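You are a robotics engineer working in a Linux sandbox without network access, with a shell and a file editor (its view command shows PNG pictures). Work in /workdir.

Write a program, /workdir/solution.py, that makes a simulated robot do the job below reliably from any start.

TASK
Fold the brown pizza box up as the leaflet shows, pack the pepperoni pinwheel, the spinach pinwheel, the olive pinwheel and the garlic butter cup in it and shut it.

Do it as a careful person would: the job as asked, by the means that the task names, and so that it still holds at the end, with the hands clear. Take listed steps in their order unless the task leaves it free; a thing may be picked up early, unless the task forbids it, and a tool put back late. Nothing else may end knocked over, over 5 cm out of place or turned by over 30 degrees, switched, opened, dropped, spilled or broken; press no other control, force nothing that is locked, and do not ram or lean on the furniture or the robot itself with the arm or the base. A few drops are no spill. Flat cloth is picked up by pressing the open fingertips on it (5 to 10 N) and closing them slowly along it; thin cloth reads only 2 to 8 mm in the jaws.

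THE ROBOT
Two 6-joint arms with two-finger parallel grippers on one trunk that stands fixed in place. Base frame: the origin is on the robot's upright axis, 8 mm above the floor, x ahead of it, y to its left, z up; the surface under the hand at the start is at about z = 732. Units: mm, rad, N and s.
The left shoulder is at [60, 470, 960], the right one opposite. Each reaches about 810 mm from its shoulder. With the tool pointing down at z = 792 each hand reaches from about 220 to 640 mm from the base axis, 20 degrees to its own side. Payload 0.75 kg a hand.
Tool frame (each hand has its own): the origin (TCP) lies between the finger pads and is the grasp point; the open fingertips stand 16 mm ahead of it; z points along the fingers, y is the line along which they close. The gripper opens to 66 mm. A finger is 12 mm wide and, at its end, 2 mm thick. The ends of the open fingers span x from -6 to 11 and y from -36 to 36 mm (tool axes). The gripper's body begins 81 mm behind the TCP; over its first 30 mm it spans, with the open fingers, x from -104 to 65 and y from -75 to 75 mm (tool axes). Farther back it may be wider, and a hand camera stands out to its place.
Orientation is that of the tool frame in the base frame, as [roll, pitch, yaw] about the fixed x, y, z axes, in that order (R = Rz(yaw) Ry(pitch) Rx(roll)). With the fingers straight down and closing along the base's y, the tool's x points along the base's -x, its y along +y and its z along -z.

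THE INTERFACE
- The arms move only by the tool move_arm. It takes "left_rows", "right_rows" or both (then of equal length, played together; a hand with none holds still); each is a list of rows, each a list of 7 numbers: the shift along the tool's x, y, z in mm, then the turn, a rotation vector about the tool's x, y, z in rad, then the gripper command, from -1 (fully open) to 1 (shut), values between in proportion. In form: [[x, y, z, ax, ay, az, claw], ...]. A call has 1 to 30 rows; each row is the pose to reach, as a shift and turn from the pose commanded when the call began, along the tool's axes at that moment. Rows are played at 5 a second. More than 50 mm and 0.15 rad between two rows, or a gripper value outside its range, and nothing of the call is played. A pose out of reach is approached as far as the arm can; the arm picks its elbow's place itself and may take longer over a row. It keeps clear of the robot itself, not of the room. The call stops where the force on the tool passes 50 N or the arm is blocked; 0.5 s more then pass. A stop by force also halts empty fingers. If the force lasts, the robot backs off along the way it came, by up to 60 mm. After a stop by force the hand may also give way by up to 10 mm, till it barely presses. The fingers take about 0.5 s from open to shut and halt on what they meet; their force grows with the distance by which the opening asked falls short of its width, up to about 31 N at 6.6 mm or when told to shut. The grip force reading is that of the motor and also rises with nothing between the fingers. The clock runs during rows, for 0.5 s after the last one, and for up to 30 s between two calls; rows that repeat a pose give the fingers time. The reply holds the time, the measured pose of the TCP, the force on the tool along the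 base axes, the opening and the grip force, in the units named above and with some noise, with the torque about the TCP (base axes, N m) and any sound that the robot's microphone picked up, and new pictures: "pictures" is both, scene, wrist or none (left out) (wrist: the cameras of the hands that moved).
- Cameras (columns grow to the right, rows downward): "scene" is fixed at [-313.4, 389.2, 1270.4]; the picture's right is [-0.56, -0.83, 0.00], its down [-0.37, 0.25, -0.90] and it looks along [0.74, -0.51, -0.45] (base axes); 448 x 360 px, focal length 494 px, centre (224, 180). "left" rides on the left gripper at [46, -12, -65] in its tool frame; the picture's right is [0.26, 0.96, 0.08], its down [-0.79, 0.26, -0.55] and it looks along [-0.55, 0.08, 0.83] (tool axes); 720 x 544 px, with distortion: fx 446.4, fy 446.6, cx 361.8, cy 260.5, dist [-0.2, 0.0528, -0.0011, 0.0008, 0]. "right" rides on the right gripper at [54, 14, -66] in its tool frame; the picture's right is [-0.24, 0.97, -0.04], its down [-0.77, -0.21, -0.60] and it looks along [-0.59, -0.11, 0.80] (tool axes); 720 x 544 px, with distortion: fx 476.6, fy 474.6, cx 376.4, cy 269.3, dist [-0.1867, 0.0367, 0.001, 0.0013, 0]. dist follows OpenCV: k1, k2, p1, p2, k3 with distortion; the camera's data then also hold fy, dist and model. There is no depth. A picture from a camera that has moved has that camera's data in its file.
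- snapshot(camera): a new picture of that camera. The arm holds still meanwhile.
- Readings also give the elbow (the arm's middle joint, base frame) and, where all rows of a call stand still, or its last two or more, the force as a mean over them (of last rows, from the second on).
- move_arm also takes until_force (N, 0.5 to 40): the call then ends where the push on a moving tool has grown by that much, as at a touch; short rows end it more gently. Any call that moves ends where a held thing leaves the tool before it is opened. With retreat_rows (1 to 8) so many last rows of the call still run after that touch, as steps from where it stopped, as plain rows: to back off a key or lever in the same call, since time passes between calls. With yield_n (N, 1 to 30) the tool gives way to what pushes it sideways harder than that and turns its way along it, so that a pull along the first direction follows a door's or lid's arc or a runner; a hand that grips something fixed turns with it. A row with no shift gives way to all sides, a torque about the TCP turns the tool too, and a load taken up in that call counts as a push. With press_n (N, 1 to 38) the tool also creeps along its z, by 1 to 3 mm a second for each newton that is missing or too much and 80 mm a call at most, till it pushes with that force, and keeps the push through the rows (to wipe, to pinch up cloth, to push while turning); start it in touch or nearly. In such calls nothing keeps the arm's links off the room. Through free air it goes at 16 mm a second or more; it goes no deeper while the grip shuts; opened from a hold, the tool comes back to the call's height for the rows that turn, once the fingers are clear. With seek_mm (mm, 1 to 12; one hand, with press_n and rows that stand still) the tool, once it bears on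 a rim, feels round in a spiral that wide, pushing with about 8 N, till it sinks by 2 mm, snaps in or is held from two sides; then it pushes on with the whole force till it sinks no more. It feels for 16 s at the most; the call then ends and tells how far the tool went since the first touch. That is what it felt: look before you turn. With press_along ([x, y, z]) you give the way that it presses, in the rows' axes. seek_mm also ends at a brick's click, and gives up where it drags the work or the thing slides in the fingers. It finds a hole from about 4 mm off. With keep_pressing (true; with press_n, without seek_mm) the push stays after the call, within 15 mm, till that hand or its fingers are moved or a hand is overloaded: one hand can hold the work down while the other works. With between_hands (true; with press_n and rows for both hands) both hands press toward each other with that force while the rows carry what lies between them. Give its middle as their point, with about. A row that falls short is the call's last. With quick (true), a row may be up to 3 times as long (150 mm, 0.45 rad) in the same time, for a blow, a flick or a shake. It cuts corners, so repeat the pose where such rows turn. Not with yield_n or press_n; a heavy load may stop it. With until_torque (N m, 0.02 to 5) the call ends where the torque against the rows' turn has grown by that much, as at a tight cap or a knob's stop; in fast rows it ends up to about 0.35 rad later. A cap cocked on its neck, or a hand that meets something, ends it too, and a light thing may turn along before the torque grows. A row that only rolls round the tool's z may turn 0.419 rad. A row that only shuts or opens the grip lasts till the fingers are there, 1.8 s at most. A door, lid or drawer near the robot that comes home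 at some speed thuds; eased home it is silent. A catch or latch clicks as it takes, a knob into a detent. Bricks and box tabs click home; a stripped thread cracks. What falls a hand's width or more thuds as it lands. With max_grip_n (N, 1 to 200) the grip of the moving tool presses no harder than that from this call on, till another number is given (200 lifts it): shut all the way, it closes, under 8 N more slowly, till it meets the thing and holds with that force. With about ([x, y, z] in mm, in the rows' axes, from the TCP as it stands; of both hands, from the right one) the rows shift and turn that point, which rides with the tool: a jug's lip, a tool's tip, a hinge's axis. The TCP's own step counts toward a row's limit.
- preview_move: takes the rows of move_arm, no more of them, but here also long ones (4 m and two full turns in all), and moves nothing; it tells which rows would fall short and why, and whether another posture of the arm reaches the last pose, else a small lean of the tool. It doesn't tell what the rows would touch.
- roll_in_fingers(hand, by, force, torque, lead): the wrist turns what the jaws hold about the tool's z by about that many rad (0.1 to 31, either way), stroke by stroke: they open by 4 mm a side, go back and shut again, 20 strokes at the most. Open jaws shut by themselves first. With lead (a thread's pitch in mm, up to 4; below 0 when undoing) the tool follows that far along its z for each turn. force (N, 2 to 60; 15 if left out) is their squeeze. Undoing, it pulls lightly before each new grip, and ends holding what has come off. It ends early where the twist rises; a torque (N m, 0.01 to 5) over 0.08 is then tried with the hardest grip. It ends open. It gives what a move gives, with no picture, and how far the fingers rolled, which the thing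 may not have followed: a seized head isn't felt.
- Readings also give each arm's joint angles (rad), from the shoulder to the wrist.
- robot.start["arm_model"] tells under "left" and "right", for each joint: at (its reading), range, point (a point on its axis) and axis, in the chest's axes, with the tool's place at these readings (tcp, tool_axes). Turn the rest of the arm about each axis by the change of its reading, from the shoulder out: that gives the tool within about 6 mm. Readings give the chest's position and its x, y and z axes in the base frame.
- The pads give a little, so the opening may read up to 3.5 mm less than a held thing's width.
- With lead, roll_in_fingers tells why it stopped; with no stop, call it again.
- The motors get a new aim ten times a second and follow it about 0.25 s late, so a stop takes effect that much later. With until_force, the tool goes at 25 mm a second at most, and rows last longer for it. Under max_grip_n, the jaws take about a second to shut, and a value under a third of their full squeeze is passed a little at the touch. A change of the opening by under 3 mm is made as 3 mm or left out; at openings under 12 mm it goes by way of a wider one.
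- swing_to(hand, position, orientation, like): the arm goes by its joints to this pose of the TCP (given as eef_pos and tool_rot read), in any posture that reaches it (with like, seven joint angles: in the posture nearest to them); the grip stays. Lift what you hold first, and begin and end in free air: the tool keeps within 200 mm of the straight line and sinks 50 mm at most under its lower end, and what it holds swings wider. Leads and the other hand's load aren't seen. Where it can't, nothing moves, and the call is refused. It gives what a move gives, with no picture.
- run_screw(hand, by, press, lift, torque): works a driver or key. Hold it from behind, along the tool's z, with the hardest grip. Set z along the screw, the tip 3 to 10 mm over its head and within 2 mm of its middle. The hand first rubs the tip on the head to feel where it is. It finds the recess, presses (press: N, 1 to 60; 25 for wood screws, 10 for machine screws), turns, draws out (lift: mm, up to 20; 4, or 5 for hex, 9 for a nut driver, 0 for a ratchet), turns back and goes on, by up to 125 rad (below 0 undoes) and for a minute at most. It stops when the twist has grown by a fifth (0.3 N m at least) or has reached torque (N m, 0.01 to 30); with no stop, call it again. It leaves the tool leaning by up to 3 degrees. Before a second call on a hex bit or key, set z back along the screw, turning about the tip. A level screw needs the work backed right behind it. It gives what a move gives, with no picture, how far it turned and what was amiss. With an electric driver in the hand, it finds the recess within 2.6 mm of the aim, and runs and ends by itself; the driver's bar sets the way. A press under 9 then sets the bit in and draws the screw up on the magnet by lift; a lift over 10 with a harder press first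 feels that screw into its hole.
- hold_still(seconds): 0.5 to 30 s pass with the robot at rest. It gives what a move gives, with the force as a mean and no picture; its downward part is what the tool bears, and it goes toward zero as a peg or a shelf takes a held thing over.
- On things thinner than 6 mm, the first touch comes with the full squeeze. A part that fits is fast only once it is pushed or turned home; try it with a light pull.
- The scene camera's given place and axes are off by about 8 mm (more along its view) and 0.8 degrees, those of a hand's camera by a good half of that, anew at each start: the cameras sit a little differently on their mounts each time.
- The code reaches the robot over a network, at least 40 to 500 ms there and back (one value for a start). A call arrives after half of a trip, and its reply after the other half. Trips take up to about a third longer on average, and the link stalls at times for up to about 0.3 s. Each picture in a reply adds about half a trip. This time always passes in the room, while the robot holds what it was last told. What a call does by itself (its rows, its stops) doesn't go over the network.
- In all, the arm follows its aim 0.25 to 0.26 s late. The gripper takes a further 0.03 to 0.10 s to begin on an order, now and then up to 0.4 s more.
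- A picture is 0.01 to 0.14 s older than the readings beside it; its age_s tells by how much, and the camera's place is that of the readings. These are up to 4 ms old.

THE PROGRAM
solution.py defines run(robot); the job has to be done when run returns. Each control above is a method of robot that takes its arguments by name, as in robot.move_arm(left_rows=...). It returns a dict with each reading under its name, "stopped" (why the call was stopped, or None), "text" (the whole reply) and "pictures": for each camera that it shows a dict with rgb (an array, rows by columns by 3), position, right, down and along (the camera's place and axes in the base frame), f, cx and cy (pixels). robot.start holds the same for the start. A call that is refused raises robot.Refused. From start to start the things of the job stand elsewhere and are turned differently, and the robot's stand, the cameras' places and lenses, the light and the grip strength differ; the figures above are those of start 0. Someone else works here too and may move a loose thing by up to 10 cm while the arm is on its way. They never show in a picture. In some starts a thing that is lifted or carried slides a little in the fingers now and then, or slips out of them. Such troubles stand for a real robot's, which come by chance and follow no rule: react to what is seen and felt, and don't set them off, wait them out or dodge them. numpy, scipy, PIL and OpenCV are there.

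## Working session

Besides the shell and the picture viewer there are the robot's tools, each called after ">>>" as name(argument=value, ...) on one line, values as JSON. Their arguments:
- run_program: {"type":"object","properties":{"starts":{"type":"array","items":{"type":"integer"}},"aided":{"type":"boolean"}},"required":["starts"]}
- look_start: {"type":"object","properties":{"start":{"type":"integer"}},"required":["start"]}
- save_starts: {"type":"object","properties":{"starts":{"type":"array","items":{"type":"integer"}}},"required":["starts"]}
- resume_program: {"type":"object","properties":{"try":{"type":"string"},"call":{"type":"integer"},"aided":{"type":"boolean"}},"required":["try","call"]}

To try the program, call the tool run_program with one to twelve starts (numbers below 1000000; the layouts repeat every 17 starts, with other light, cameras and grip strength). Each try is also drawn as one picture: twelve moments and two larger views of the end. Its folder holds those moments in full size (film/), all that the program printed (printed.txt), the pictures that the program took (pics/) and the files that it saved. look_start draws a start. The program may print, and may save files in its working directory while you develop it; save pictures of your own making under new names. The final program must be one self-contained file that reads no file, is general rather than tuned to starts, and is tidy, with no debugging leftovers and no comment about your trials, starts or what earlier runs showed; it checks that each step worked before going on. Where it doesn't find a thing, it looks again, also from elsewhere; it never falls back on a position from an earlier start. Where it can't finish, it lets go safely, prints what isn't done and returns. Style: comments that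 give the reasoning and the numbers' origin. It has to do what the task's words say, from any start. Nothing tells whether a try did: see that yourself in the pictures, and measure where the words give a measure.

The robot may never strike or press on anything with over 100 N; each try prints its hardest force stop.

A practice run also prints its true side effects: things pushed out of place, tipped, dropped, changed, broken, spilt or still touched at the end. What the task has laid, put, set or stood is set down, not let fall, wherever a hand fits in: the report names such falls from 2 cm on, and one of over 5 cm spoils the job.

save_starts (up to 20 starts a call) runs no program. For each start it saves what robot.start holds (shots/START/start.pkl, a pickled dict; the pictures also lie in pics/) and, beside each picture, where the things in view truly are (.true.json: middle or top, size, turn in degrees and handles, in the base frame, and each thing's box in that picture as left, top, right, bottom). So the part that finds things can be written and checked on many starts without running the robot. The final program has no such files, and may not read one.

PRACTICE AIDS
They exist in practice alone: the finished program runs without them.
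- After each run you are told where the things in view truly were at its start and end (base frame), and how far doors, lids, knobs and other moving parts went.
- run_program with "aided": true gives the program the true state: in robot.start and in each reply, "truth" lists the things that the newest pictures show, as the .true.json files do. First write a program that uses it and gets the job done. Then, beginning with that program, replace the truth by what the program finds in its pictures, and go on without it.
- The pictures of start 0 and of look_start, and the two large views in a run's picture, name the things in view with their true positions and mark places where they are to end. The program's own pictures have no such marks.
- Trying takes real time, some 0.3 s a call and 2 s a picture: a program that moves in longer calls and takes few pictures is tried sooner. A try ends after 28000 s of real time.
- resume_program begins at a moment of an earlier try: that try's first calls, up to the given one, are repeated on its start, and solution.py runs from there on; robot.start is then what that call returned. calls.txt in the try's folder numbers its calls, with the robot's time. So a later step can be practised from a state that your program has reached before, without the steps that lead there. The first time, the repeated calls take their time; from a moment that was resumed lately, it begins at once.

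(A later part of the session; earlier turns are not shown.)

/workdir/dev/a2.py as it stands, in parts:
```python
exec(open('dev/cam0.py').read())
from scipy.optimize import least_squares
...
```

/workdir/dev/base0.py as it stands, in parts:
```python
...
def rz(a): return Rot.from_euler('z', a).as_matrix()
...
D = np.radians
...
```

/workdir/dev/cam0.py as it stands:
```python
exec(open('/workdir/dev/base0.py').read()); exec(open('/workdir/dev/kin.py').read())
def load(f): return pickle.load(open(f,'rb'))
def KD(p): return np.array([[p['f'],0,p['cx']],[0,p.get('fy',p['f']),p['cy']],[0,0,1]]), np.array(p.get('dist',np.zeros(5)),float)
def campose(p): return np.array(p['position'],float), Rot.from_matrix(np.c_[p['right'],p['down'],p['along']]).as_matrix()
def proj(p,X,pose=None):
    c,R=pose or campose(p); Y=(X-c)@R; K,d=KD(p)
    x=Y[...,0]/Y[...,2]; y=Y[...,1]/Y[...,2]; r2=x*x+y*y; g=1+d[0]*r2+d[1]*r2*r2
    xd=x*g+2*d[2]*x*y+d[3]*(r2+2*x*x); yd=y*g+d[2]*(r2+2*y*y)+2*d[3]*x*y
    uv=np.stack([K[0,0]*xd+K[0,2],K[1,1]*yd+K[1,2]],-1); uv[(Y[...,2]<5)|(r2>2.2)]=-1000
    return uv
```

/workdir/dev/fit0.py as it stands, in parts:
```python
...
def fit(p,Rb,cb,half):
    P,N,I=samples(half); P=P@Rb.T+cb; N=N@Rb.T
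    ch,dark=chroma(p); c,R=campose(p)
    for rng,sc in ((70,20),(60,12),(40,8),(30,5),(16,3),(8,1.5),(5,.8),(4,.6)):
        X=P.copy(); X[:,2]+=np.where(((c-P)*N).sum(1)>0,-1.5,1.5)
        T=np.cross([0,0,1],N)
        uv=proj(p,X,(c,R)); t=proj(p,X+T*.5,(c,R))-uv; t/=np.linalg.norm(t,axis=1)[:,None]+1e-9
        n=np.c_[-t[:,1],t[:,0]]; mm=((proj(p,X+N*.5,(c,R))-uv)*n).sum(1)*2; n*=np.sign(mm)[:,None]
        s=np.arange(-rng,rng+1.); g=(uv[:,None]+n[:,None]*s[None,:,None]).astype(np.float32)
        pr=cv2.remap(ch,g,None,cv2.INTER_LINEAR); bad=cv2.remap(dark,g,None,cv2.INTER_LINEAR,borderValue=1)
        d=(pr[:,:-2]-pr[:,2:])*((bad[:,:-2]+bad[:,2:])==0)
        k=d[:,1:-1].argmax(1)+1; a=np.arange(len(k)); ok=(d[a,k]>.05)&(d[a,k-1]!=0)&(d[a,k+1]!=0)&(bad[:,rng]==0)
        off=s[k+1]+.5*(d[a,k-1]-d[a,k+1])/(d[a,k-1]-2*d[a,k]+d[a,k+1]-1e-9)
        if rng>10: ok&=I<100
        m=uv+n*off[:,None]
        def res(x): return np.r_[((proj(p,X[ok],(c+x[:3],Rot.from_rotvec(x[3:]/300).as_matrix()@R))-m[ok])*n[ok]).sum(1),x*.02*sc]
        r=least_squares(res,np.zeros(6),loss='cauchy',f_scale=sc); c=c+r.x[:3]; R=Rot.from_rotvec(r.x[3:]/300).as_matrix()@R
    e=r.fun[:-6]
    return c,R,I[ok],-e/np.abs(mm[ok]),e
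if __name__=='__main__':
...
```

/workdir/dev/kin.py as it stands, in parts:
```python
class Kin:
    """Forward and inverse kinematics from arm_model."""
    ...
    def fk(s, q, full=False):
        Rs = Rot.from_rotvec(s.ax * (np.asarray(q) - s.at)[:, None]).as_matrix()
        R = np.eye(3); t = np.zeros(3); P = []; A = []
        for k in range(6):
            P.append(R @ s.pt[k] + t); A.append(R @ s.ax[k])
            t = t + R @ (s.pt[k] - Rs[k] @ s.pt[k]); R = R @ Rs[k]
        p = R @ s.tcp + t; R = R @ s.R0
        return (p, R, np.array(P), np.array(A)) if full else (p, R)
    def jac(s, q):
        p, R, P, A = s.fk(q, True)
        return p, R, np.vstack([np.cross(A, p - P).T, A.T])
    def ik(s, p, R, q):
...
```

>>> run_program(starts=[10,7,8,4], aided=true)

```text
start 10: the program ran to its end; ended at 173 s after 44 calls; force stops 0; side effects: none; picture: runs/006_start10/film.png
truly, at the start (base frame, mm): brown pizza box middle [384.0, -146.0, 743.0], turned -177.0 degrees; pepperoni pinwheel middle [394.0, 124.0, 751.0], turned -59.0 degrees; brown pizza box inside top [384.0, -148.0, 744.0], turned -177.0 degrees; spinach pinwheel middle [289.0, 244.0, 751.0], turned -138.0 degrees; olive pinwheel middle [523.0, 200.0, 751.0], turned 175.0 degrees; garlic butter cup middle [566.0, 50.0, 752.0], turned 0.0 degrees; brown pizza box right side middle [267.0, -152.0, 743.0], turned to 0.0 degrees (shut 90.0, open 0.0); brown pizza box front wall middle [378.0, -24.0, 743.0], turned to -0.0 degrees (shut 90.0, open 0.0); brown pizza box right front ear middle [261.0, -30.0, 743.0], turned to -0.0 degrees (shut 90.0, open 0.0); brown pizza box wall top middle [377.0, 5.0, 743.0], turned to -0.0 degrees (shut 90.0, open 0.0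); brown pizza box back wall middle [390.0, -269.0, 743.0], turned to -0.0 degrees (shut 90.0, open 0.0); brown pizza box right back ear middle [273.0, -274.0, 743.0], turned to 0.0 degrees (shut 90.0, open 0.0); brown pizza box inner wall middle [376.0, 33.0, 743.0], turned to 0.0 degrees (shut 90.0, open 0.0); brown pizza box left side middle [501.0, -141.0, 743.0], turned to 0.0 degrees (shut 90.0, open 0.0); brown pizza box left front ear middle [495.0, -19.0, 743.0], turned to -0.0 degrees (shut 90.0, open 0.0); brown pizza box left back ear middle [507.0, -263.0, 743.0], turned to 0.0 degrees (shut 90.0, open 0.0)
truly, at the end (base frame, mm): brown pizza box middle [384.0, -146.0, 743.0], turned -177.0 degrees; pepperoni pinwheel middle [394.0, 124.0, 751.0], turned -59.0 degrees; brown pizza box inside top [384.0, -148.0, 744.0], turned -177.0 degrees; spinach pinwheel middle [289.0, 244.0, 751.0], turned -138.0 degrees; olive pinwheel middle [523.0, 200.0, 751.0], turned 175.0 degrees; garlic butter cup middle [566.0, 50.0, 752.0], turned 0.0 degrees; brown pizza box back wall middle [390.0, -269.0, 743.0], turned to -0.0 degrees (shut 90.0, open 0.0); brown pizza box lid middle [395.0, -385.0, 743.0], turned to 0.0 degrees (shut 90.0, open 0.0); brown pizza box left back ear middle [507.0, -263.0, 743.0], turned to 0.0 degrees (shut 90.0, open 0.0); brown pizza box left lid wing middle [502.0, -384.0, 743.0], turned to 0.0 degrees (shut 90.0, open 0.0); brown pizza box right back ear middle [273.0, -274.0, 743.0], turned to 0.0 degrees (shut 90.0, open 0.0); brown pizza box right lid wing middle [288.0, -394.0, 743.0], turned to 0.0 degrees (shut 90.0, open 0.0); brown pizza box lid flap middle [400.0, -498.0, 743.0], turned to 0.0 degrees (shut 90.0, open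 0.0); brown pizza box left side middle [501.0, -141.0, 743.0], turned to 0.0 degrees (shut 90.0, open 0.0); brown pizza box right side middle [267.0, -152.0, 743.0], turned to 0.0 degrees (shut 90.0, open 0.0); pizza box leaflet middle [716.0, -218.0, 874.0], turned -87.0 degrees
truly, parts that move: brown pizza box right side turns from 90 (shut) to 0 (open) degrees: 0 at the start, 0 to 0 on the way, 0 at the end; brown pizza box front wall turns from 90 (shut) to 0 (open) degrees: -0 at the start, -0 to -0 on the way, -0 at the end; brown pizza box right front ear turns from 90 (shut) to 0 (open) degrees: -0 at the start, -0 to -0 on the way, -0 at the end; brown pizza box wall top turns from 90 (shut) to 0 (open) degrees: -0 at the start, -0 to -0 on the way, -0 at the end; brown pizza box back wall turns from 90 (shut) to 0 (open) degrees: -0 at the start, -0 to -0 on the way, -0 at the end; brown pizza box right back ear turns from 90 (shut) to 0 (open) degrees: 0 at the start, 0 to 0 on the way, 0 at the end; brown pizza box inner wall turns from 90 (shut) to 0 (open) degrees: 0 at the start, 0 to 0 on the way, 0 at the end; brown pizza box left side turns from 90 (shut) to 0 (open) degrees: 0 at the start, 0 to 0 on the way, 0 at the end

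start 7: the program ran to its end; ended at 169 s after 44 calls; force stops 0; side effects: none; picture: runs/006_start7/film.png
truly, at the start (base frame, mm): brown pizza box middle [450.0, -235.0, 743.0], turned 176.0 degrees; pepperoni pinwheel middle [432.0, 153.0, 752.0], turned 10.0 degrees; brown pizza box inside top [450.0, -237.0, 745.0], turned 176.0 degrees; spinach pinwheel middle [550.0, 144.0, 752.0], turned 178.0 degrees; olive pinwheel middle [624.0, 138.0, 752.0], turned 91.0 degrees; garlic butter cup middle [331.0, 94.0, 752.0], turned -84.0 degrees; brown pizza box right side middle [333.0, -227.0, 743.0], turned to 0.0 degrees (shut 90.0, open 0.0); brown pizza box back wall middle [441.0, -357.0, 743.0], turned to -0.0 degrees (shut 90.0, open 0.0); brown pizza box front wall middle [459.0, -113.0, 743.0], turned to -0.0 degrees (shut 90.0, open 0.0); brown pizza box left side middle [567.0, -244.0, 743.0], turned to 0.0 degrees (shut 90.0, open 0.0); brown pizza box right back ear middle [325.0, -348.0, 743.0], turned to 0.0 degrees (shut 90.0, open 0.0); brown pizza box right front ear middle [342.0, -105.0, 743.0], turned to -0.0 degrees (shut 90.0, open 0.0); brown pizza box wall top middle [461.0, -85.0, 743.0], turned to -0.0 degrees (shut 90.0, open 0.0); brown pizza box left back ear middle [558.0, -365.0, 743.0], turned to 0.0 degrees (shut 90.0, open 0.0); brown pizza box inner wall middle [463.0, -56.0, 743.0], turned to 0.0 degrees (shut 90.0, open 0.0); brown pizza box left front ear middle [576.0, -122.0, 743.0], turned to -0.0 degrees (shut 90.0, open 0.0)
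truly, at the end (base frame, mm): brown pizza box middle [450.0, -235.0, 743.0], turned 176.0 degrees; pepperoni pinwheel middle [432.0, 153.0, 752.0], turned 10.0 degrees; brown pizza box inside top [450.0, -237.0, 745.0], turned 176.0 degrees; spinach pinwheel middle [550.0, 144.0, 752.0], turned 178.0 degrees; olive pinwheel middle [624.0, 138.0, 752.0], turned 91.0 degrees; garlic butter cup middle [331.0, 94.0, 752.0], turned -84.0 degrees; brown pizza box back wall middle [441.0, -357.0, 743.0], turned to -0.0 degrees (shut 90.0, open 0.0); brown pizza box right back ear middle [325.0, -348.0, 743.0], turned to 0.0 degrees (shut 90.0, open 0.0); brown pizza box right side middle [333.0, -227.0, 743.0], turned to 0.0 degrees (shut 90.0, open 0.0); brown pizza box left side middle [567.0, -244.0, 743.0], turned to 0.0 degrees (shut 90.0, open 0.0); brown pizza box lid middle [433.0, -474.0, 743.0], turned to 0.0 degrees (shut 90.0, open 0.0); brown pizza box right lid wing middle [326.0, -470.0, 743.0], turned to 0.0 degrees (shut 90.0, open 0.0); brown pizza box front wall middle [459.0, -113.0, 743.0], turned to -0.0 degrees (shut 90.0, open 0.0); brown pizza box left lid wing middle [539.0, -485.0, 743.0], turned to 0.0 degrees (shut 90.0, open 0.0); brown pizza box right front ear middle [342.0, -105.0, 743.0], turned to -0.0 degrees (shut 90.0, open 0.0); brown pizza box wall top middle [461.0, -85.0, 743.0], turned to -0.0 degrees (shut 90.0, open 0.0)
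truly, parts that move: brown pizza box right side turns from 90 (shut) to 0 (open) degrees: 0 at the start, 0 to 0 on the way, 0 at the end; brown pizza box back wall turns from 90 (shut) to 0 (open) degrees: -0 at the start, -0 to -0 on the way, -0 at the end; brown pizza box front wall turns from 90 (shut) to 0 (open) degrees: -0 at the start, -0 to -0 on the way, -0 at the end; brown pizza box left side turns from 90 (shut) to 0 (open) degrees: 0 at the start, 0 to 0 on the way, 0 at the end; brown pizza box right back ear turns from 90 (shut) to 0 (open) degrees: 0 at the start, 0 to 0 on the way, 0 at the end; brown pizza box right front ear turns from 90 (shut) to 0 (open) degrees: -0 at the start, -0 to -0 on the way, -0 at the end; brown pizza box wall top turns from 90 (shut) to 0 (open) degrees: -0 at the start, -0 to -0 on the way, -0 at the end; brown pizza box left back ear turns from 90 (shut) to 0 (open) degrees: 0 at the start, 0 to 0 on the way, 0 at the end

start 8: the program ran to its end; ended at 163 s after 44 calls; force stops 0; side effects: none; picture: runs/006_start8/film.png
truly, at the start (base frame, mm): brown pizza box middle [376.0, -156.0, 745.0], turned 169.0 degrees; pepperoni pinwheel middle [294.0, 85.0, 752.0], turned 6.0 degrees; brown pizza box inside top [375.0, -157.0, 746.0], turned 169.0 degrees; spinach pinwheel middle [510.0, 116.0, 752.0], turned -74.0 degrees; olive pinwheel middle [587.0, 186.0, 752.0], turned 147.0 degrees; garlic butter cup middle [421.0, 72.0, 754.0], turned 77.0 degrees; brown pizza box right side middle [261.0, -133.0, 745.0], turned to 0.0 degrees (shut 90.0, open 0.0); brown pizza box inner wall middle [410.0, 20.0, 745.0], turned to 0.0 degrees (shut 90.0, open 0.0); brown pizza box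 front wall middle [399.0, -36.0, 745.0], turned to -0.0 degrees (shut 90.0, open 0.0); brown pizza box right front ear middle [285.0, -13.0, 745.0], turned to -0.0 degrees (shut 90.0, open 0.0); brown pizza box wall top middle [405.0, -7.0, 745.0], turned to -0.0 degrees (shut 90.0, open 0.0); brown pizza box back wall middle [352.0, -276.0, 745.0], turned to -0.0 degrees (shut 90.0, open 0.0); brown pizza box right back ear middle [237.0, -253.0, 745.0], turned to 0.0 degrees (shut 90.0, open 0.0); brown pizza box left side middle [491.0, -178.0, 745.0], turned to 0.0 degrees (shut 90.0, open 0.0); brown pizza box left front ear middle [514.0, -58.0, 745.0], turned to -0.0 degrees (shut 90.0, open 0.0); brown pizza box left back ear middle [467.0, -298.0, 745.0], turned to 0.0 degrees (shut 90.0, open 0.0)
truly, at the end (base frame, mm): brown pizza box middle [376.0, -156.0, 745.0], turned 169.0 degrees; pepperoni pinwheel middle [294.0, 85.0, 752.0], turned 6.0 degrees; brown pizza box inside top [375.0, -157.0, 746.0], turned 169.0 degrees; spinach pinwheel middle [510.0, 116.0, 752.0], turned -74.0 degrees; olive pinwheel middle [587.0, 186.0, 752.0], turned 147.0 degrees; garlic butter cup middle [421.0, 72.0, 754.0], turned 77.0 degrees; brown pizza box left back ear middle [467.0, -298.0, 745.0], turned to 0.0 degrees (shut 90.0, open 0.0); brown pizza box back wall middle [352.0, -276.0, 745.0], turned to -0.0 degrees (shut 90.0, open 0.0); brown pizza box left lid wing middle [434.0, -415.0, 745.0], turned to 0.0 degrees (shut 90.0, open 0.0); brown pizza box lid middle [329.0, -390.0, 745.0], turned to 0.0 degrees (shut 90.0, open 0.0); brown pizza box left side middle [491.0, -178.0, 745.0], turned to 0.0 degrees (shut 90.0, open 0.0); brown pizza box right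 back ear middle [237.0, -253.0, 745.0], turned to 0.0 degrees (shut 90.0, open 0.0); pizza box leaflet middle [673.0, -249.0, 876.0], turned -98.0 degrees; brown pizza box right lid wing middle [224.0, -373.0, 745.0], turned to 0.0 degrees (shut 90.0, open 0.0); brown pizza box lid flap middle [308.0, -501.0, 745.0], turned to 0.0 degrees (shut 90.0, open 0.0); brown pizza box right side middle [261.0, -133.0, 745.0], turned to 0.0 degrees (shut 90.0, open 0.0)
truly, parts that move: brown pizza box right side turns from 90 (shut) to 0 (open) degrees: 0 at the start, 0 to 0 on the way, 0 at the end; brown pizza box inner wall turns from 90 (shut) to 0 (open) degrees: 0 at the start, 0 to 0 on the way, 0 at the end; brown pizza box front wall turns from 90 (shut) to 0 (open) degrees: -0 at the start, -0 to -0 on the way, -0 at the end; brown pizza box right front ear turns from 90 (shut) to 0 (open) degrees: -0 at the start, -0 to -0 on the way, -0 at the end; brown pizza box wall top turns from 90 (shut) to 0 (open) degrees: -0 at the start, -0 to -0 on the way, -0 at the end; brown pizza box back wall turns from 90 (shut) to 0 (open) degrees: -0 at the start, -0 to -0 on the way, -0 at the end; brown pizza box right back ear turns from 90 (shut) to 0 (open) degrees: 0 at the start, 0 to 0 on the way, 0 at the end; brown pizza box left side turns from 90 (shut) to 0 (open) degrees: 0 at the start, 0 to 0 on the way, 0 at the end

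start 4: the program ran to its end; ended at 163 s after 44 calls; force stops 0; side effects: none; picture: runs/006_start4/film.png
truly, at the start (base frame, mm): brown pizza box middle [421.0, -136.0, 745.0], turned -170.0 degrees; pepperoni pinwheel middle [293.0, 83.0, 753.0], turned 144.0 degrees; brown pizza box inside top [421.0, -138.0, 747.0], turned -170.0 degrees; spinach pinwheel middle [373.0, 191.0, 753.0], turned 77.0 degrees; olive pinwheel middle [643.0, 177.0, 753.0], turned -59.0 degrees; garlic butter cup middle [454.0, 173.0, 754.0], turned -47.0 degrees; brown pizza box right front ear middle [285.0, -35.0, 745.0], turned to -0.0 degrees (shut 90.0, open 0.0); brown pizza box right side middle [306.0, -156.0, 745.0], turned to 0.0 degrees (shut 90.0, open 0.0); brown pizza box inner wall middle [391.0, 41.0, 745.0], turned to 0.0 degrees (shut 90.0, open 0.0); brown pizza box front wall middle [401.0, -16.0, 745.0], turned to -0.0 degrees (shut 90.0, open 0.0); brown pizza box wall top middle [396.0, 13.0, 745.0], turned to -0.0 degrees (shut 90.0, open 0.0); brown pizza box right back ear middle [326.0, -276.0, 745.0], turned to 0.0 degrees (shut 90.0, open 0.0); brown pizza box left front ear middle [516.0, 4.0, 745.0], turned to -0.0 degrees (shut 90.0, open 0.0); brown pizza box back wall middle [442.0, -257.0, 745.0], turned to -0.0 degrees (shut 90.0, open 0.0); brown pizza box left side middle [537.0, -116.0, 745.0], turned to 0.0 degrees (shut 90.0, open 0.0); brown pizza box left back ear middle [557.0, -237.0, 745.0], turned to 0.0 degrees (shut 90.0, open 0.0)
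truly, at the end (base frame, mm): brown pizza box middle [421.0, -136.0, 745.0], turned -170.0 degrees; pepperoni pinwheel middle [293.0, 83.0, 753.0], turned 144.0 degrees; brown pizza box inside top [421.0, -138.0, 747.0], turned -170.0 degrees; spinach pinwheel middle [373.0, 191.0, 753.0], turned 77.0 degrees; olive pinwheel middle [643.0, 177.0, 753.0], turned -59.0 degrees; garlic butter cup middle [454.0, 173.0, 754.0], turned -47.0 degrees; brown pizza box back wall middle [442.0, -257.0, 745.0], turned to -0.0 degrees (shut 90.0, open 0.0); brown pizza box lid middle [461.0, -372.0, 745.0], turned to 0.0 degrees (shut 90.0, open 0.0); brown pizza box right lid wing middle [356.0, -393.0, 745.0], turned to 0.0 degrees (shut 90.0, open 0.0); brown pizza box right back ear middle [326.0, -276.0, 745.0], turned to 0.0 degrees (shut 90.0, open 0.0); brown pizza box left lid wing middle [568.0, -357.0, 745.0], turned to 0.0 degrees (shut 90.0, open 0.0); brown pizza box left back ear middle [557.0, -237.0, 745.0], turned to 0.0 degrees (shut 90.0, open 0.0); brown pizza box lid flap middle [480.0, -483.0, 745.0], turned to 0.0 degrees (shut 90.0, open 0.0); brown pizza box right side middle [306.0, -156.0, 745.0], turned to 0.0 degrees (shut 90.0, open 0.0); brown pizza box left side middle [537.0, -116.0, 745.0], turned to 0.0 degrees (shut 90.0, open 0.0); brown pizza box front wall middle [401.0, -16.0, 745.0], turned to -0.0 degrees (shut 90.0, open 0.0)
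truly, parts that move: brown pizza box right front ear turns from 90 (shut) to 0 (open) degrees: -0 at the start, -0 to -0 on the way, -0 at the end; brown pizza box right side turns from 90 (shut) to 0 (open) degrees: 0 at the start, 0 to 0 on the way, 0 at the end; brown pizza box inner wall turns from 90 (shut) to 0 (open) degrees: 0 at the start, 0 to 0 on the way, 0 at the end; brown pizza box front wall turns from 90 (shut) to 0 (open) degrees: -0 at the start, -0 to -0 on the way, -0 at the end; brown pizza box wall top turns from 90 (shut) to 0 (open) degrees: -0 at the start, -0 to -0 on the way, -0 at the end; brown pizza box right back ear turns from 90 (shut) to 0 (open) degrees: 0 at the start, 0 to 0 on the way, 0 at the end; brown pizza box left front ear turns from 90 (shut) to 0 (open) degrees: -0 at the start, -0 to -0 on the way, -0 at the end; brown pizza box back wall turns from 90 (shut) to 0 (open) degrees: -0 at the start, -0 to -0 on the way, -0 at the end
```

```bash
cd /workdir; ls -l --time-style=full-iso runs/*/fr.pkl
```

```text
-rw-r--r-- 1 agent agent 63232 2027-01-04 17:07:54.965055967 +0000 runs/006_start10/fr.pkl
-rw-r--r-- 1 agent agent 63217 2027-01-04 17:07:53.941884183 +0000 runs/006_start4/fr.pkl
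-rw-r--r-- 1 agent agent 63207 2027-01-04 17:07:54.517369890 +0000 runs/006_start7/fr.pkl
-rw-r--r-- 1 agent agent 63261 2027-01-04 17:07:57.545794813 +0000 runs/006_start8/fr.pkl
```

```bash
cd /workdir && cat > dev/a3.py <<'E'
exec(open('dev/cam0.py').read())
img=np.full((900,1400,3),255,np.uint8)
cols=[(255,0,0),(0,0,255),(0,160,0),(0,160,220)]
import glob
for ci,s in enumerate((10,7,8,4)):
    am,data=load(f'runs/006_start{s}/fr.pkl')
    for i,d in enumerate(data):
        if (i//2)%3==0: continue
        K=Kin(am[d['h']],np.array([0,0,960.])); p,R,P,A=K.fk(d['q'],True)
        # masses: upper arm, forearm, hand
        M=[(1,.8,P[1]*.4+P[2]*.6),(2,.75,P[2]*.4+P[4]*.6),(5,.95,p-R[:,2]*125+R[:,0]*15)]
        g=np.array([sum(m*9.81e-3*np.cross(A[j],c-P[j])[2] for k,m,c in M if k>=j) for j in range(6)])
        lag=(d['qc']-d['q'])*1000
        for j in range(6):
            sx,sy,ox=[(100,10,0),(60,2.5,5),(150,5,-3.5),(200,4,0),(200,8,0),(1000,5,0)][j]
            gx=g[j] if j else (i-42)/30
            x=int(233+466*(j%3)+(gx-ox*np.sign(g[j])*np.sign(ox))*sx); y=int(225+450*(j//3)-lag[j]*sy)
            cv2.drawMarker(img,(x,y),cols[ci],[cv2.MARKER_CROSS,cv2.MARKER_TRIANGLE_UP][d['h']=='left'] if d['d'][j]>0 else [cv2.MARKER_TILTED_CROSS,cv2.MARKER_TRIANGLE_DOWN][d['h']=='left'],8)
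            if i==2 and ci==0:
                print(g[j])
                for t in range(-80,81,10):
                    if abs(t*sy)<220: cv2.line(img,(466*(j%3),int(225+450*(j//3)-t*sy)),(466*(j%3)+450,int(225+450*(j//3)-t*sy)),(220,220,220) if t else (0,0,0)); cv2.putText(img,str(t),(466*(j%3),int(225+450*(j//3)-t*sy)),0,.4,(0,0,0))
cv2.imwrite('v/a.png',img)
E
python3 dev/a3.py; python3 -c "import matplotlib" 
```

```text
0.0
-3.9358344266923404
-3.2055103410656702
0.27079297063206637
0.15073499124017636
0.057282886761967446Traceback (most recent call last):
  File "<string>", line 1, in <module>
    import matplotlib
ModuleNotFoundError: No module named 'matplotlib'
```

View /workdir/v/a.png

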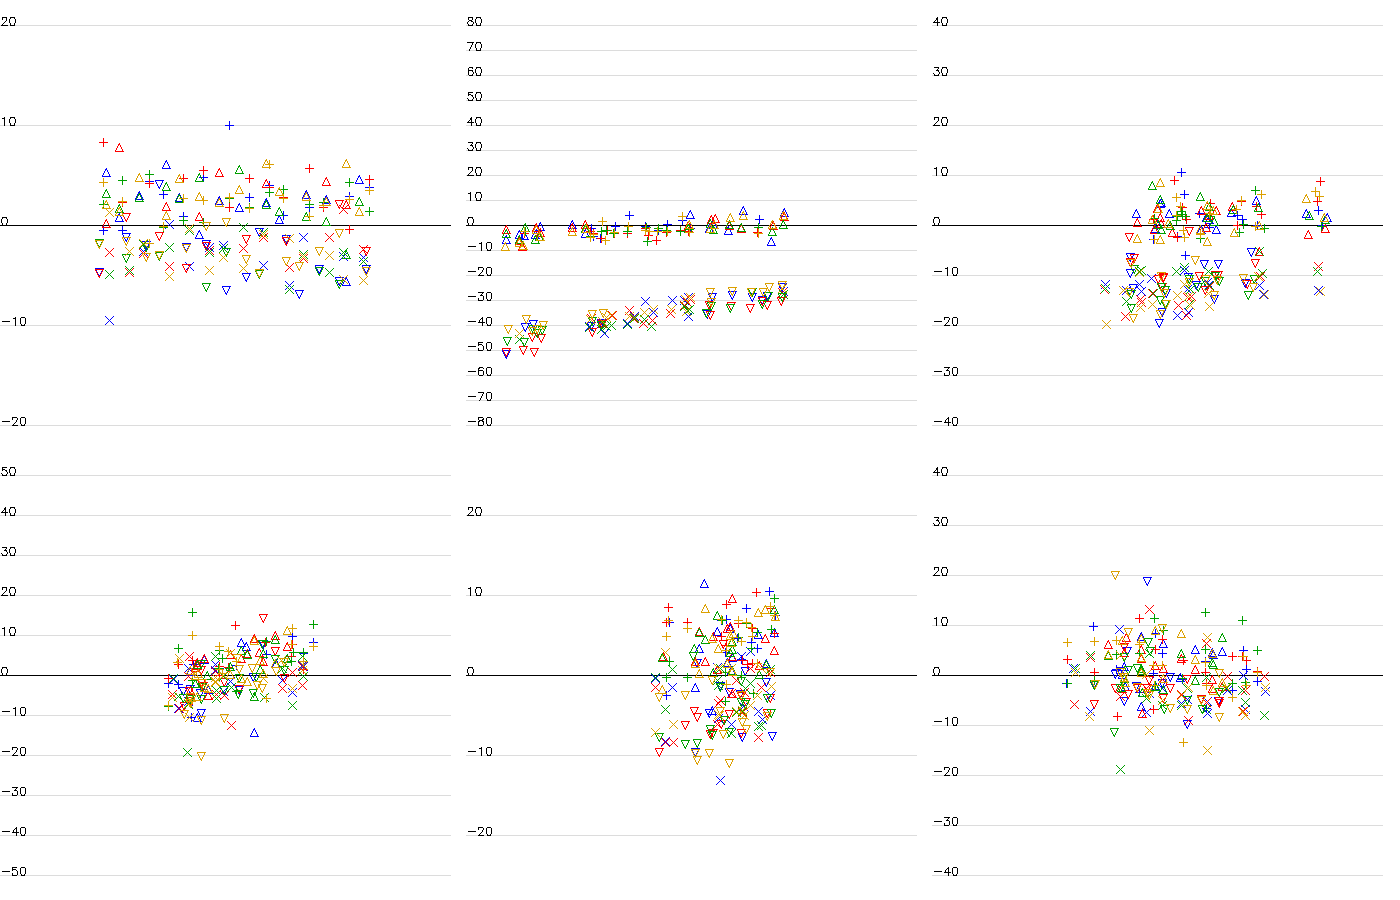

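```bash
cd /workdir && cat > dev/a4.py <<'E'
exec(open('dev/cam0.py').read())
np.set_printoptions(precision=1,suppress=True,linewidth=200)
G=[];S=[];L=[];JJ=[];ID=[];NH=[]
for ci,s in enumerate((10,7,8,4)):
    am,data=load(f'runs/006_start{s}/fr.pkl')
    for i,d in enumerate(data):
        if (i//2)%3==0: continue
        K=Kin(am[d['h']],np.array([0,0,960.])); p,R,P,A=K.fk(d['q'],True)
        M=[(1,.8,P[1]*.4+P[2]*.6),(2,.75,P[2]*.4+P[4]*.6),(5,.95,p-R[:,2]*125+R[:,0]*15)]
        G.append([sum(m*9.81e-3*np.cross(A[j],c-P[j])[2] for k,m,c in M if k>=j) for j in range(6)])
        S.append(np.sign(d['d'])); L.append((d['qc']-d['q'])*1000); JJ.append(K.jac(d['q'])[2]); ID.append(ci*2+(d['h']=='left')); NH.append((d['n'],d['hold']))
G,S,L,JJ,ID,NH=map(np.array,(G,S,L,JJ,ID,NH)); E=L*0
for j in range(6):
    X=np.c_[G[:,j],S[:,j],S[:,j]*abs(G[:,j])]; c=np.linalg.lstsq(X,L[:,j],rcond=1e-3)[0]; E[:,j]=L[:,j]-X@c
    print(j,c,'sd',E[:,j].std().round(1),'mean',np.array([E[ID==i,j].mean() for i in range(8)]),'fr',np.array([(E*S)[ID==i,j].mean() for i in range(8)]),'n',np.array([(E*S)[(NH==nh).all(1),j].mean() for nh in [(4,0),(4,2),(8,0),(8,2),(16,0),(16,2)]]))
C=np.einsum('nij,nj->ni',JJ,E/1000); print(C[:,:3].std(0),C[:,3:].std(0)*1000)
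E
python3 dev/a4.py
```

```text
0 [0.  2.8 0. ] sd 2.1 mean [-0.2 -0.6  0.5  0.3 -0.3 -0.8 -0.3  0.3] fr [ 0.3 -0.2  0.2 -0.1 -0.2  0.2 -0.2  0.1] n [ 0.  -0.4 -0.1  0.2  0.3 -0.1]
1 [3.2 9.  1.4] sd 2.6 mean [ 0.6  0.3 -0.6 -1.4 -1.2 -0.7  0.4  1.3] fr [-0.   0.3 -0.9  2.2  0.3  0.4 -0.9 -1.4] n [ 0.7  0.3  0.5 -0.4 -0.4 -0.8]
2 [1.6 5.3 0.5] sd 3.1 mean [-0.6  0.4 -0.3  1.1  0.3  0.1 -0.7 -0.4] fr [ 0.1 -0.2  1.6 -2.2 -1.   0.5  1.3 -0.1] n [ 1.4 -0.7  0.1 -0.7 -0.6  0.1]
3 [12.   1.9  2.2] sd 4.5 mean [ 0.4 -0.6  0.2  1.9  0.2  0.2  0.8 -1.6] fr [-0.2 -1.3  0.7 -0.3  1.4 -0.4 -0.4  0.4] n [ 1.  -0.5  0.2 -1.4  0.7  0.2]
4 [ 2.5  4.  -0.1] sd 3.3 mean [ 0.  -1.   0.7 -1.1 -0.3 -1.1  0.8 -1.2] fr [ 0.  -0.4  0.6  0.2 -1.3  0.   0.   0.8] n [ 0.3  0.5 -0.3 -0.1 -0.3 -0.2]
5 [-19.5   1.9   6.9] sd 5.1 mean [-0.9  0.3  0.4 -0.8  0.2 -1.2 -1.2  1.2] fr [ 0.  -0.  -0.6 -0.1  1.7 -0.5  0.1 -0.6] n [ 0.7  0.2  1.7 -1.9  0.3 -0.5]
[0.8 0.7 0.9] [2.3 2.7 2.6]
```

```bash
cd /workdir
sed -i 's/^half=.*/half=np.array([(0,202),(32,202),(35,205),(65,205),(68,202),(85.5,202),(88,154),(94,152),(130,152),(139.3,133),(139.3,93.5),(141.5,93.5),(141.5,-93.5),(139.3,-93.5),(139.3,-131),(130,-150),(94,-150),/; s/^ (88,-154).*/ (88,-153),(101,-160),(112,-171),(121,-185),(128.2,-200),(128.2,-305.7),(86.3,-322),(86.3,-328),(81,-329),(70,-371),(0,-371)],float)/; s/return c,R,I\[ok\],-e\/np.abs(mm\[ok\]),e/fit.obs=(X[ok],m[ok],n[ok],e); return c,R,I[ok],-e\/np.abs(mm[ok]),e/' dev/fit0.py
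cat > dev/a5.py <<'E'
__name__='x'; exec(open('dev/fit0.py').read())
np.set_printoptions(precision=1,suppress=True,linewidth=200)
run='runs/004_start10'; Rb=rz(D(3)); cb=np.array([384,-146,742.7]); st=load('shots/10/start.pkl')
for h in ('right','left'):
    K=Kin(st['arm_model'][h],np.array([0,0,960.])); V=[]
    for k in range(16):
        o=load(f'{run}/{h}{k}.pkl'); p=o['pictures'][h]; fit(p,Rb,cb,half); X,m,n,e=fit.obs; ok=abs(e)<.8
        q=np.array(o[h+'_joint angles'])[K.IDX]; pp,R,P,A=K.fk(q,True)
        M=[(1,.8,P[1]*.4+P[2]*.6),(2,.75,P[2]*.4+P[4]*.6),(5,.95,pp-R[:,2]*125+R[:,0]*15)]
        g=np.array([sum(mm*9.81e-3*np.cross(A[j],c-P[j])[2] for kk,mm,c in M if kk>=j) for j in range(6)])
        V.append((p,X[ok],m[ok],n[ok],q,g,P,A,np.sign(K.ik(*o['cmd'],q)[0]-q)))
    def pose(x,v):
        p,X,m,n,q,g,P,A,s=v; c,R=campose(p)
        dq=(x[:6]+x[12:18]*g+x[18:24]*np.tanh(g/.05)+x[24:30]*(q-K.at)+x[30:36]*s)/1000
        w=A.T@dq+x[39:42]/1000; 
        return c+np.cross(A,c-P).T@dq+R@x[6:9]+x[36:39]+np.cross(x[39:42]/1000,c-P[0]), Rot.from_rotvec(w).as_matrix()@R@Rot.from_rotvec(x[9:12]/1000).as_matrix()
    for name,idx in (('off+cam',[*range(12),36,37,38]),('+sag',[*range(18),36,37,38]),('+play',[*range(24),36,37,38]),('+gain',[*range(30),36,37,38]),('+dir',range(39)),('+tilt',range(42))):
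        idx=list(idx)
        def res(y):
            x=np.zeros(42); x[idx]=y
            return np.concatenate([((proj(v[0],v[1],pose(x,v))-v[2])*v[3]).sum(1) for v in V]+[y*.02,x[36:39]*2])
        r=least_squares(res,np.zeros(len(idx)),loss='soft_l1',f_scale=.5); x=np.zeros(42); x[idx]=r.x
        print(h,name,'rms %.2f'%r.fun.std(),*[a for a in x.reshape(7,6) if a.any()])
E
python3 dev/a5.py
```

```text
right off+cam rms 0.82 [ 10.1  -1.1  -2.5 -12.  -24.6 -35.4] [ -0.4  -1.2   1.2   7.8 -29.   44.8] [-3.5 -1.3 -1.6  0.   0.   0. ]
right +sag rms 0.75 [ 11.9  -6.7   1.4 -12.6 -25.1 -92.3] [  2.5  -1.8   1.4   5.5 -59.3  94.8] [-0.  -0.4  0.1 -4.2  1.4 25. ] [-2.4 -1.2 -1.4  0.   0.   0. ]
right +play rms 0.75 [  11.8   -3.4    0.5  -12.7  -24.9 -106.9] [  3.3  -1.8   1.    4.7 -66.8 107.3] [-0.  -0.4 -0.1 -3.   5.  28.1] [-0.   3.2 -0.5 -0.2 -0.8 -0.4] [-2.3 -1.  -1.7  0.   0.   0. ]
right +gain rms 0.68 [   8.6   -4.1    4.6  -13.   -22.8 -123.3] [  4.1  -1.   -1.    3.7 -74.7 118.2] [ 0.  -0.1  1.4  1.8  0.3 66. ] [ 0.   4.2 -4.7  0.5  0.  -3.2] [-1.3 -2.1 -5.  -2.4  0.6 -0.4] [-2.6  0.7 -5.   0.   0.   0. ]
right +dir rms 0.64 [  9.9  -2.9   4.8 -12.8 -23.2 -99.2] [  3.   -0.9  -1.    4.9 -62.7  98.6] [-0.   0.2  1.6  1.2 -0.4 44.9] [-0.   3.  -4.8  0.6  0.1 -1.7] [-1.6 -2.1 -5.7 -2.4 -0.1 -0.5] [ 0.   0.1  0.2 -0.5  0.5  0.3] [-2.4  0.  -5.   0.   0.   0. ]
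right +tilt rms 0.57 [  4.6   4.1   3.1 -12.3 -26.   -4.3] [ -2.1  -0.8   0.   10.5 -13.9  16. ] [-0.   0.6  1.1 -4.6 -3.1 90. ] [ 0.  -4.1 -3.1  0.3 -0.4 -4.4] [-0.1 -0.9 -6.5 -2.6 -1.4 -0.1] [-0.1  0.4  0.3 -0.4  0.6  0.2] [-2.5 -0.2 -2.6  7.  -2.7  4.6]
left off+cam rms 0.47 [  5.4   3.1  -3.2 -37.7  14.6   2.9] [  1.5  -1.    0.3   1.5  20.6 -22.2] [-1.6 -3.6 -0.3  0.   0.   0. ]
left +sag rms 0.46 [  5.    2.  -10.4 -37.8  13.5  41.4] [ 3.6 -1.3  0.6  1.1 -4.6  7.3] [-0.   0.2 -2.5 -1.7  0.6 11.6] [-1.7 -3.9 -0.5  0.   0.   0. ]
left +play rms 0.44 [  5.6   1.9  -5.6 -37.8  14.   19.9] [ 2.4 -1.1  0.5  1.5  9.9 -9.5] [ -0.    0.3  -2.4  -5.5  -0.6 -57.9] [ 0.  -1.6  5.6  0.8  0.4  5.2] [-1.5 -3.6 -0.6  0.   0.   0. ]
left +gain rms 0.40 [  8.3   1.8  -4.  -37.4  14.3 -12.5] [  0.7  -0.1  -1.    1.8  30.3 -33.9] [  0.   -0.6  -0.5   2.5   2.2 -91.3] [-0.  -1.7  4.2  0.4  0.1  8.7] [-5.5 -7.1 -2.1 -1.9 -0.5 -1.3] [-1.1 -2.9 -1.7  0.   0.   0. ]
left +dir rms 0.40 [  8.6   1.9  -3.6 -37.4  15.2   7.7] [  1.8   0.1  -1.3   1.2  17.3 -19.2] [  -0.    -0.4   -0.1    4.4    4.2 -129.7] [ 0.  -2.   3.6  0.2 -0.3 11.8] [-5.9 -5.  -1.3 -2.6  0.3 -1.5] [-0.  -0.  -0.4 -0.4 -0.4  0.2] [-1.1 -2.9 -2.3  0.   0.   0. ]
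left +tilt rms 0.39 [  4.7   5.1  -4.5 -37.   14.3  10.9] [  1.9  -0.1  -1.3   1.8  15.6 -17.6] [   0.    -0.2   -0.6    3.8    3.9 -125.9] [ 0.  -5.1  4.7 -0.  -0.8 11.5] [-5.8 -4.2 -1.2 -2.9  0.6 -1.4] [ 0.  -0.  -0.4 -0.5 -0.5  0.3] [-0.6 -2.7 -1.9 -2.9 -3.1 -4.8]
```

```bash
cd /workdir
cat > dev/a6.py <<'E'
exec(open('dev/cam0.py').read())
np.set_printoptions(precision=2,suppress=True,linewidth=200)
ims=[]
for s in range(17):
    o=load(f'shots/{s}/start.pkl')
    for h in ('left','right'):
        p=o['pictures'][h]; t=np.array(o[h+'_eef_pos']); R=Rot.from_euler('xyz',o[h+'_tool_rot']).as_matrix(); c,Rc=campose(p)
        if s<7: print(s,h,(R.T@(c-t)).round(),R.T@Rc[:,2],R.T@Rc[:,0],p['f'],p['rgb'].shape,p['dist'][:2],o[h+'_finger_gap'])
        if s in (2,5,8):
          for sg in (1,-1):
            P=np.array([[-6,33*sg,16],[6,33*sg,16],[6,35*sg,16],[-6,35*sg,16]]); uv=proj(p,P@R.T+t); m=uv.mean(0)
            A=np.array([[2.5,0,175-2.5*m[0]],[0,2.5,125-2.5*m[1]]]); im=cv2.warpAffine((255*(p['rgb'][...,::-1]/255)**.6).astype(np.uint8),A,(350,300),flags=cv2.INTER_CUBIC)
            cv2.polylines(im,[(uv*2.5+A[:,2]).astype(np.int32)],True,(0,255,0)); ims.append(im)
cv2.imwrite('v/a.png',np.vstack([np.hstack(ims[k*4:k*4+4]) for k in range(3)]))
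E
python3 dev/a6.py
```

```text
0 left [ 46. -14. -64.] [-0.55  0.08  0.83] [0.26 0.96 0.08] 446.4 (544, 720, 3) [-0.2   0.05] 66.0
0 right [ 54.  14. -66.] [-0.59 -0.11  0.8 ] [-0.24  0.97 -0.04] 476.6 (544, 720, 3) [-0.19  0.04] 66.0
1 left [ 57. -10. -68.] [-0.59  0.22  0.78] [ 0.26  0.96 -0.08] 504.8 (544, 720, 3) [-0.2   0.04] 66.0
1 right [ 48.  17. -66.] [-0.6  -0.21  0.77] [-0.27  0.96  0.04] 480.1 (544, 720, 3) [-0.2   0.05] 66.0
2 left [ 53. -21. -68.] [-0.52  0.12  0.84] [ 0.19  0.98 -0.03] 496.2 (544, 720, 3) [-0.2   0.04] 66.0
2 right [ 50.   8. -70.] [-0.6  -0.11  0.79] [-0.2   0.98 -0.01] 466.4 (544, 720, 3) [-0.2   0.04] 66.0
3 left [ 54. -13. -66.] [-0.53  0.19  0.82] [ 0.2   0.97 -0.1 ] 506.3 (544, 720, 3) [-0.2   0.05] 66.0
3 right [ 51.  13. -71.] [-0.52 -0.11  0.85] [-0.26  0.97 -0.03] 501.9 (544, 720, 3) [-0.19  0.05] 66.0
4 left [ 55. -19. -67.] [-0.58  0.08  0.81] [0.17 0.98 0.02] 400.8 (544, 720, 3) [-0.19  0.06] 66.0
4 right [ 54.  10. -68.] [-0.54 -0.1   0.83] [-0.31  0.95 -0.09] 483.5 (544, 720, 3) [-0.17  0.04] 66.0
5 left [ 47. -17. -68.] [-0.61  0.17  0.78] [ 0.25  0.97 -0.01] 464.9 (544, 720, 3) [-0.18  0.04] 66.0
5 right [ 54.  12. -68.] [-0.56 -0.08  0.82] [-0.28  0.95 -0.1 ] 437.4 (544, 720, 3) [-0.2   0.06] 66.0
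6 left [ 52. -17. -68.] [-0.51  0.14  0.85] [0.33 0.94 0.04] 450.5 (544, 720, 3) [-0.2   0.04] 65.9
6 right [ 53.  13. -69.] [-0.57 -0.15  0.81] [-0.21  0.98  0.03] 445.8 (544, 720, 3) [-0.2   0.06] 65.9
```

View /workdir/v/a.png

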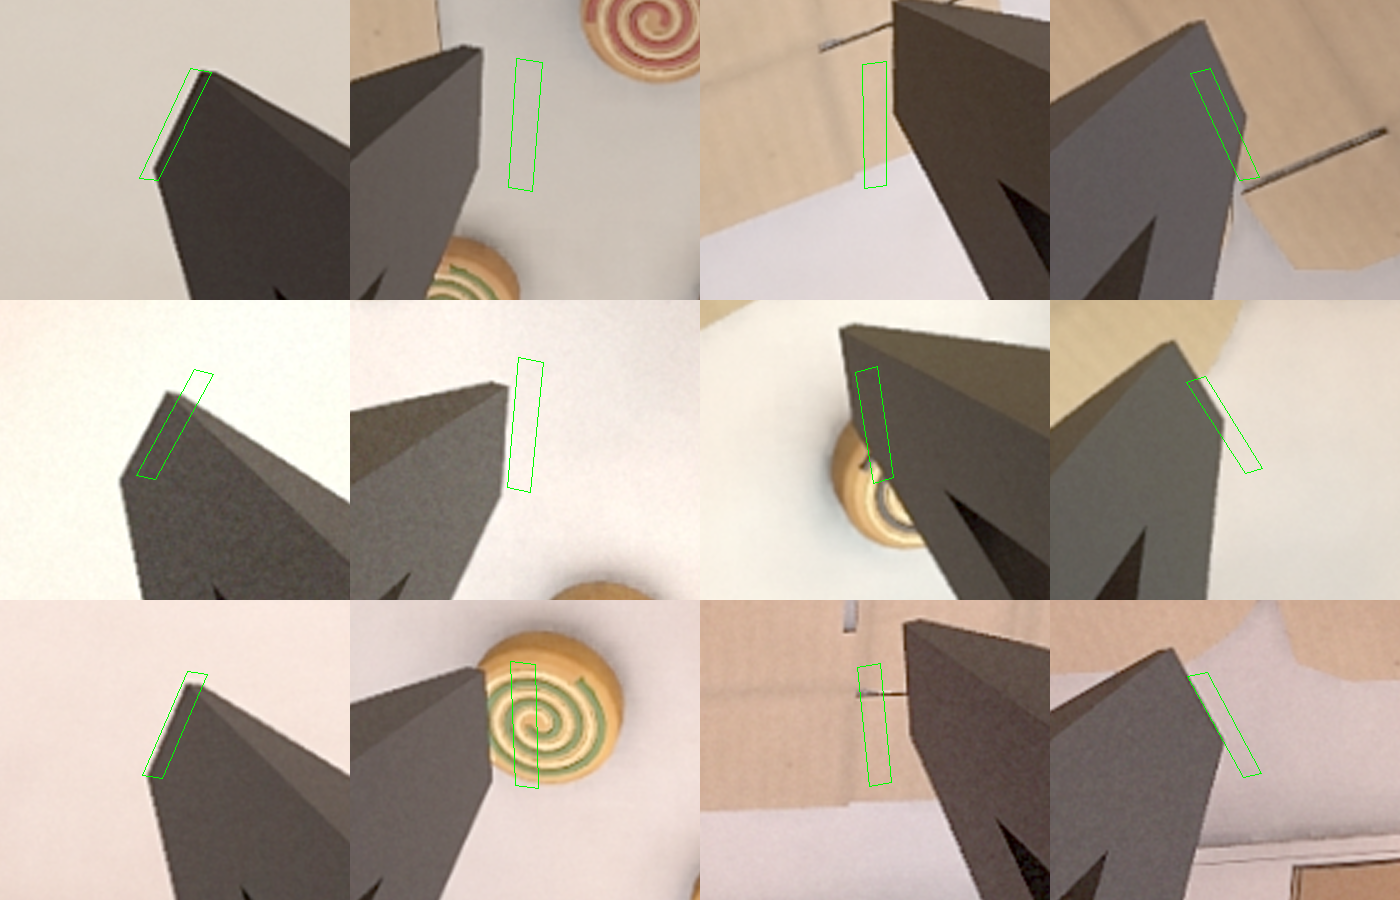

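```bash
cd /workdir && cat > dev/a7.py <<'E'
exec(open('dev/cam0.py').read())
from scipy.optimize import least_squares
np.set_printoptions(precision=2,suppress=True,linewidth=200)
def lines(g,sg):
    xa,xb,ya,za,t,sa,ia,sb,so=g
    A=np.array([xa,ya,za]);B=np.array([xb,ya,za]);C=B+[0,t,0]
    P=[];T=[]
    for a,b,n in ((A+36*np.array([-sa,ia,-1]),A,14),(A,B,8),(C,C+30*np.array([sb,so,-1]),14)):
        f=np.linspace(.1,.9,n)[:,None]; P.append(a+(b-a)*f); T.append(np.tile((b-a)/np.linalg.norm(b-a),(n,1)))
    return np.vstack(P)*[1,sg,1],np.vstack(T)*[1,sg,1]*sg
g=np.array([-3.5,7,33.3,16,1.7,.17,0.03,.4,.25]); V=[]
for s in range(17):
    o=load(f'shots/{s}/start.pkl')
    for h in ('left','right'):
        p=o['pictures'][h]; t=np.array(o[h+'_eef_pos']); R=Rot.from_euler('xyz',o[h+'_tool_rot']).as_matrix(); c,Rc=campose(p)
        V.append(dict(p=p,c=R.T@(c-t),R=R.T@Rc,x=np.zeros(6),im=cv2.GaussianBlur(p['rgb'].astype(np.float32).max(2),(0,0),.8),s=s,h=h))
def pose(v,x): return v['c']+x[:3],Rot.from_rotvec(x[3:]/500).as_matrix()@v['R']
for it in range(4):
    for v in V:
        v['obs']=[]
        for sg in (1,-1):
            P,T=lines(g,sg); uv=proj(v['p'],P,pose(v,v['x'])); t=proj(v['p'],P+T*.1,pose(v,v['x']))-uv; t/=np.linalg.norm(t,axis=1)[:,None]; n=np.c_[t[:,1],-t[:,0]]
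            S=lambda q:cv2.remap(v['im'],q.astype(np.float32),None,cv2.INTER_LINEAR,borderMode=cv2.BORDER_REPLICATE)
            sh=np.mgrid[-40:41,-40:41].reshape(2,-1).T[:,None]
            sc=np.clip(np.log(S(uv+sh+3*n)+10)-np.log(S(uv+sh-3*n)+10),-.5,.5).sum(1); uv=uv+sh[sc.argmax()]
            s=np.arange(-12,13.); pr=S(uv[:,None]+n[:,None]*s[:,None]); d=pr[:,2:]-pr[:,:-2]
            k=d[:,1:-1].argmax(1)+1; a=np.arange(len(k)); off=s[k+1]+np.clip(.5*(d[a,k-1]-d[a,k+1])/(d[a,k-1]-2*d[a,k]+d[a,k+1]-1e-9),-1,1)
            v['obs'].append((uv+n*off[:,None],n*(d[a,k]>15)[:,None]))
    def r1(v,x,g): return np.concatenate([((proj(v['p'],lines(g,sg)[0],pose(v,x))-m)*n).sum(1) for sg,(m,n) in zip((1,-1),v['obs'])]+[x*.15])
    sp=np.zeros((78*34+3,9+6*34)); sp[:,:9]=1
    for i in range(34): sp[78*i:78*i+78,9+6*i:15+6*i]=1
    r=least_squares(lambda y:np.concatenate([r1(v,y[9+6*i:15+6*i],y[:9]) for i,v in enumerate(V)]+[[(y[3]-16)*.5,(y[2]-33.3)*.5,(y[4]-1.7)]]),np.r_[g,np.concatenate([v['x'] for v in V])],jac_sparsity=sp,loss='soft_l1',f_scale=.7,x_scale='jac',max_nfev=60)
    g=r.x[:9]
    for i,v in enumerate(V): v['x']=r.x[9+6*i:15+6*i]
    X=r.x[9:].reshape(-1,6); print(g,np.median(abs(r.fun)),X.mean(0),X.std(0))
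print(np.array([np.median(abs(r1(v,v['x'],g))) for v in V])); print([(v['R'].T@v['x'][:3],v['R'].T@v['x'][3:]*2) for v in V if v['s']==10])
E
python3 dev/a7.py
```

```text
[-5.38  5.76 35.73 22.07  0.4   0.31  0.08  0.21  0.47] 0.13828934708622276 [ 0.45  0.07 -0.89  0.3   1.35  0.58] [4.08 2.39 4.03 3.59 3.31 5.63]
[-2.44  7.66 33.43 16.71  1.92  0.33  0.09  0.22  0.4 ] 0.08307773062266977 [-0.08 -0.06 -0.42  0.18 -0.18  0.47] [3.66 3.14 3.98 2.43 2.71 2.27]
[-2.04  7.94 33.19 16.28  1.9   0.33  0.09  0.22  0.41] 0.07807314510672181 [-0.08 -0.1  -0.21  0.03 -0.17  0.28] [3.65 3.19 3.95 2.2  2.74 2.16]
[-1.97  7.98 33.15 16.22  2.    0.34  0.09  0.22  0.41] 0.07898066743394594 [-0.06 -0.1  -0.18 -0.01 -0.16  0.27] [3.64 3.2  3.94 2.16 2.77 2.15]
[0.06 0.07 0.12 0.06 0.06 0.06 0.08 0.05 0.05 0.06 0.06 0.08 0.07 0.07 0.06 0.1  0.09 0.1  0.08 0.08 0.1  0.1  0.05 0.17 0.04 0.31 0.07 0.06 0.08 0.09 0.07 0.16 0.11 0.08]
[(array([ 3.47, -0.76, -1.44]), array([ 0.97, -2.57,  5.43])), (array([-3.41, -1.36, -0.18]), array([ 6.31, -5.13,  3.54]))]
```

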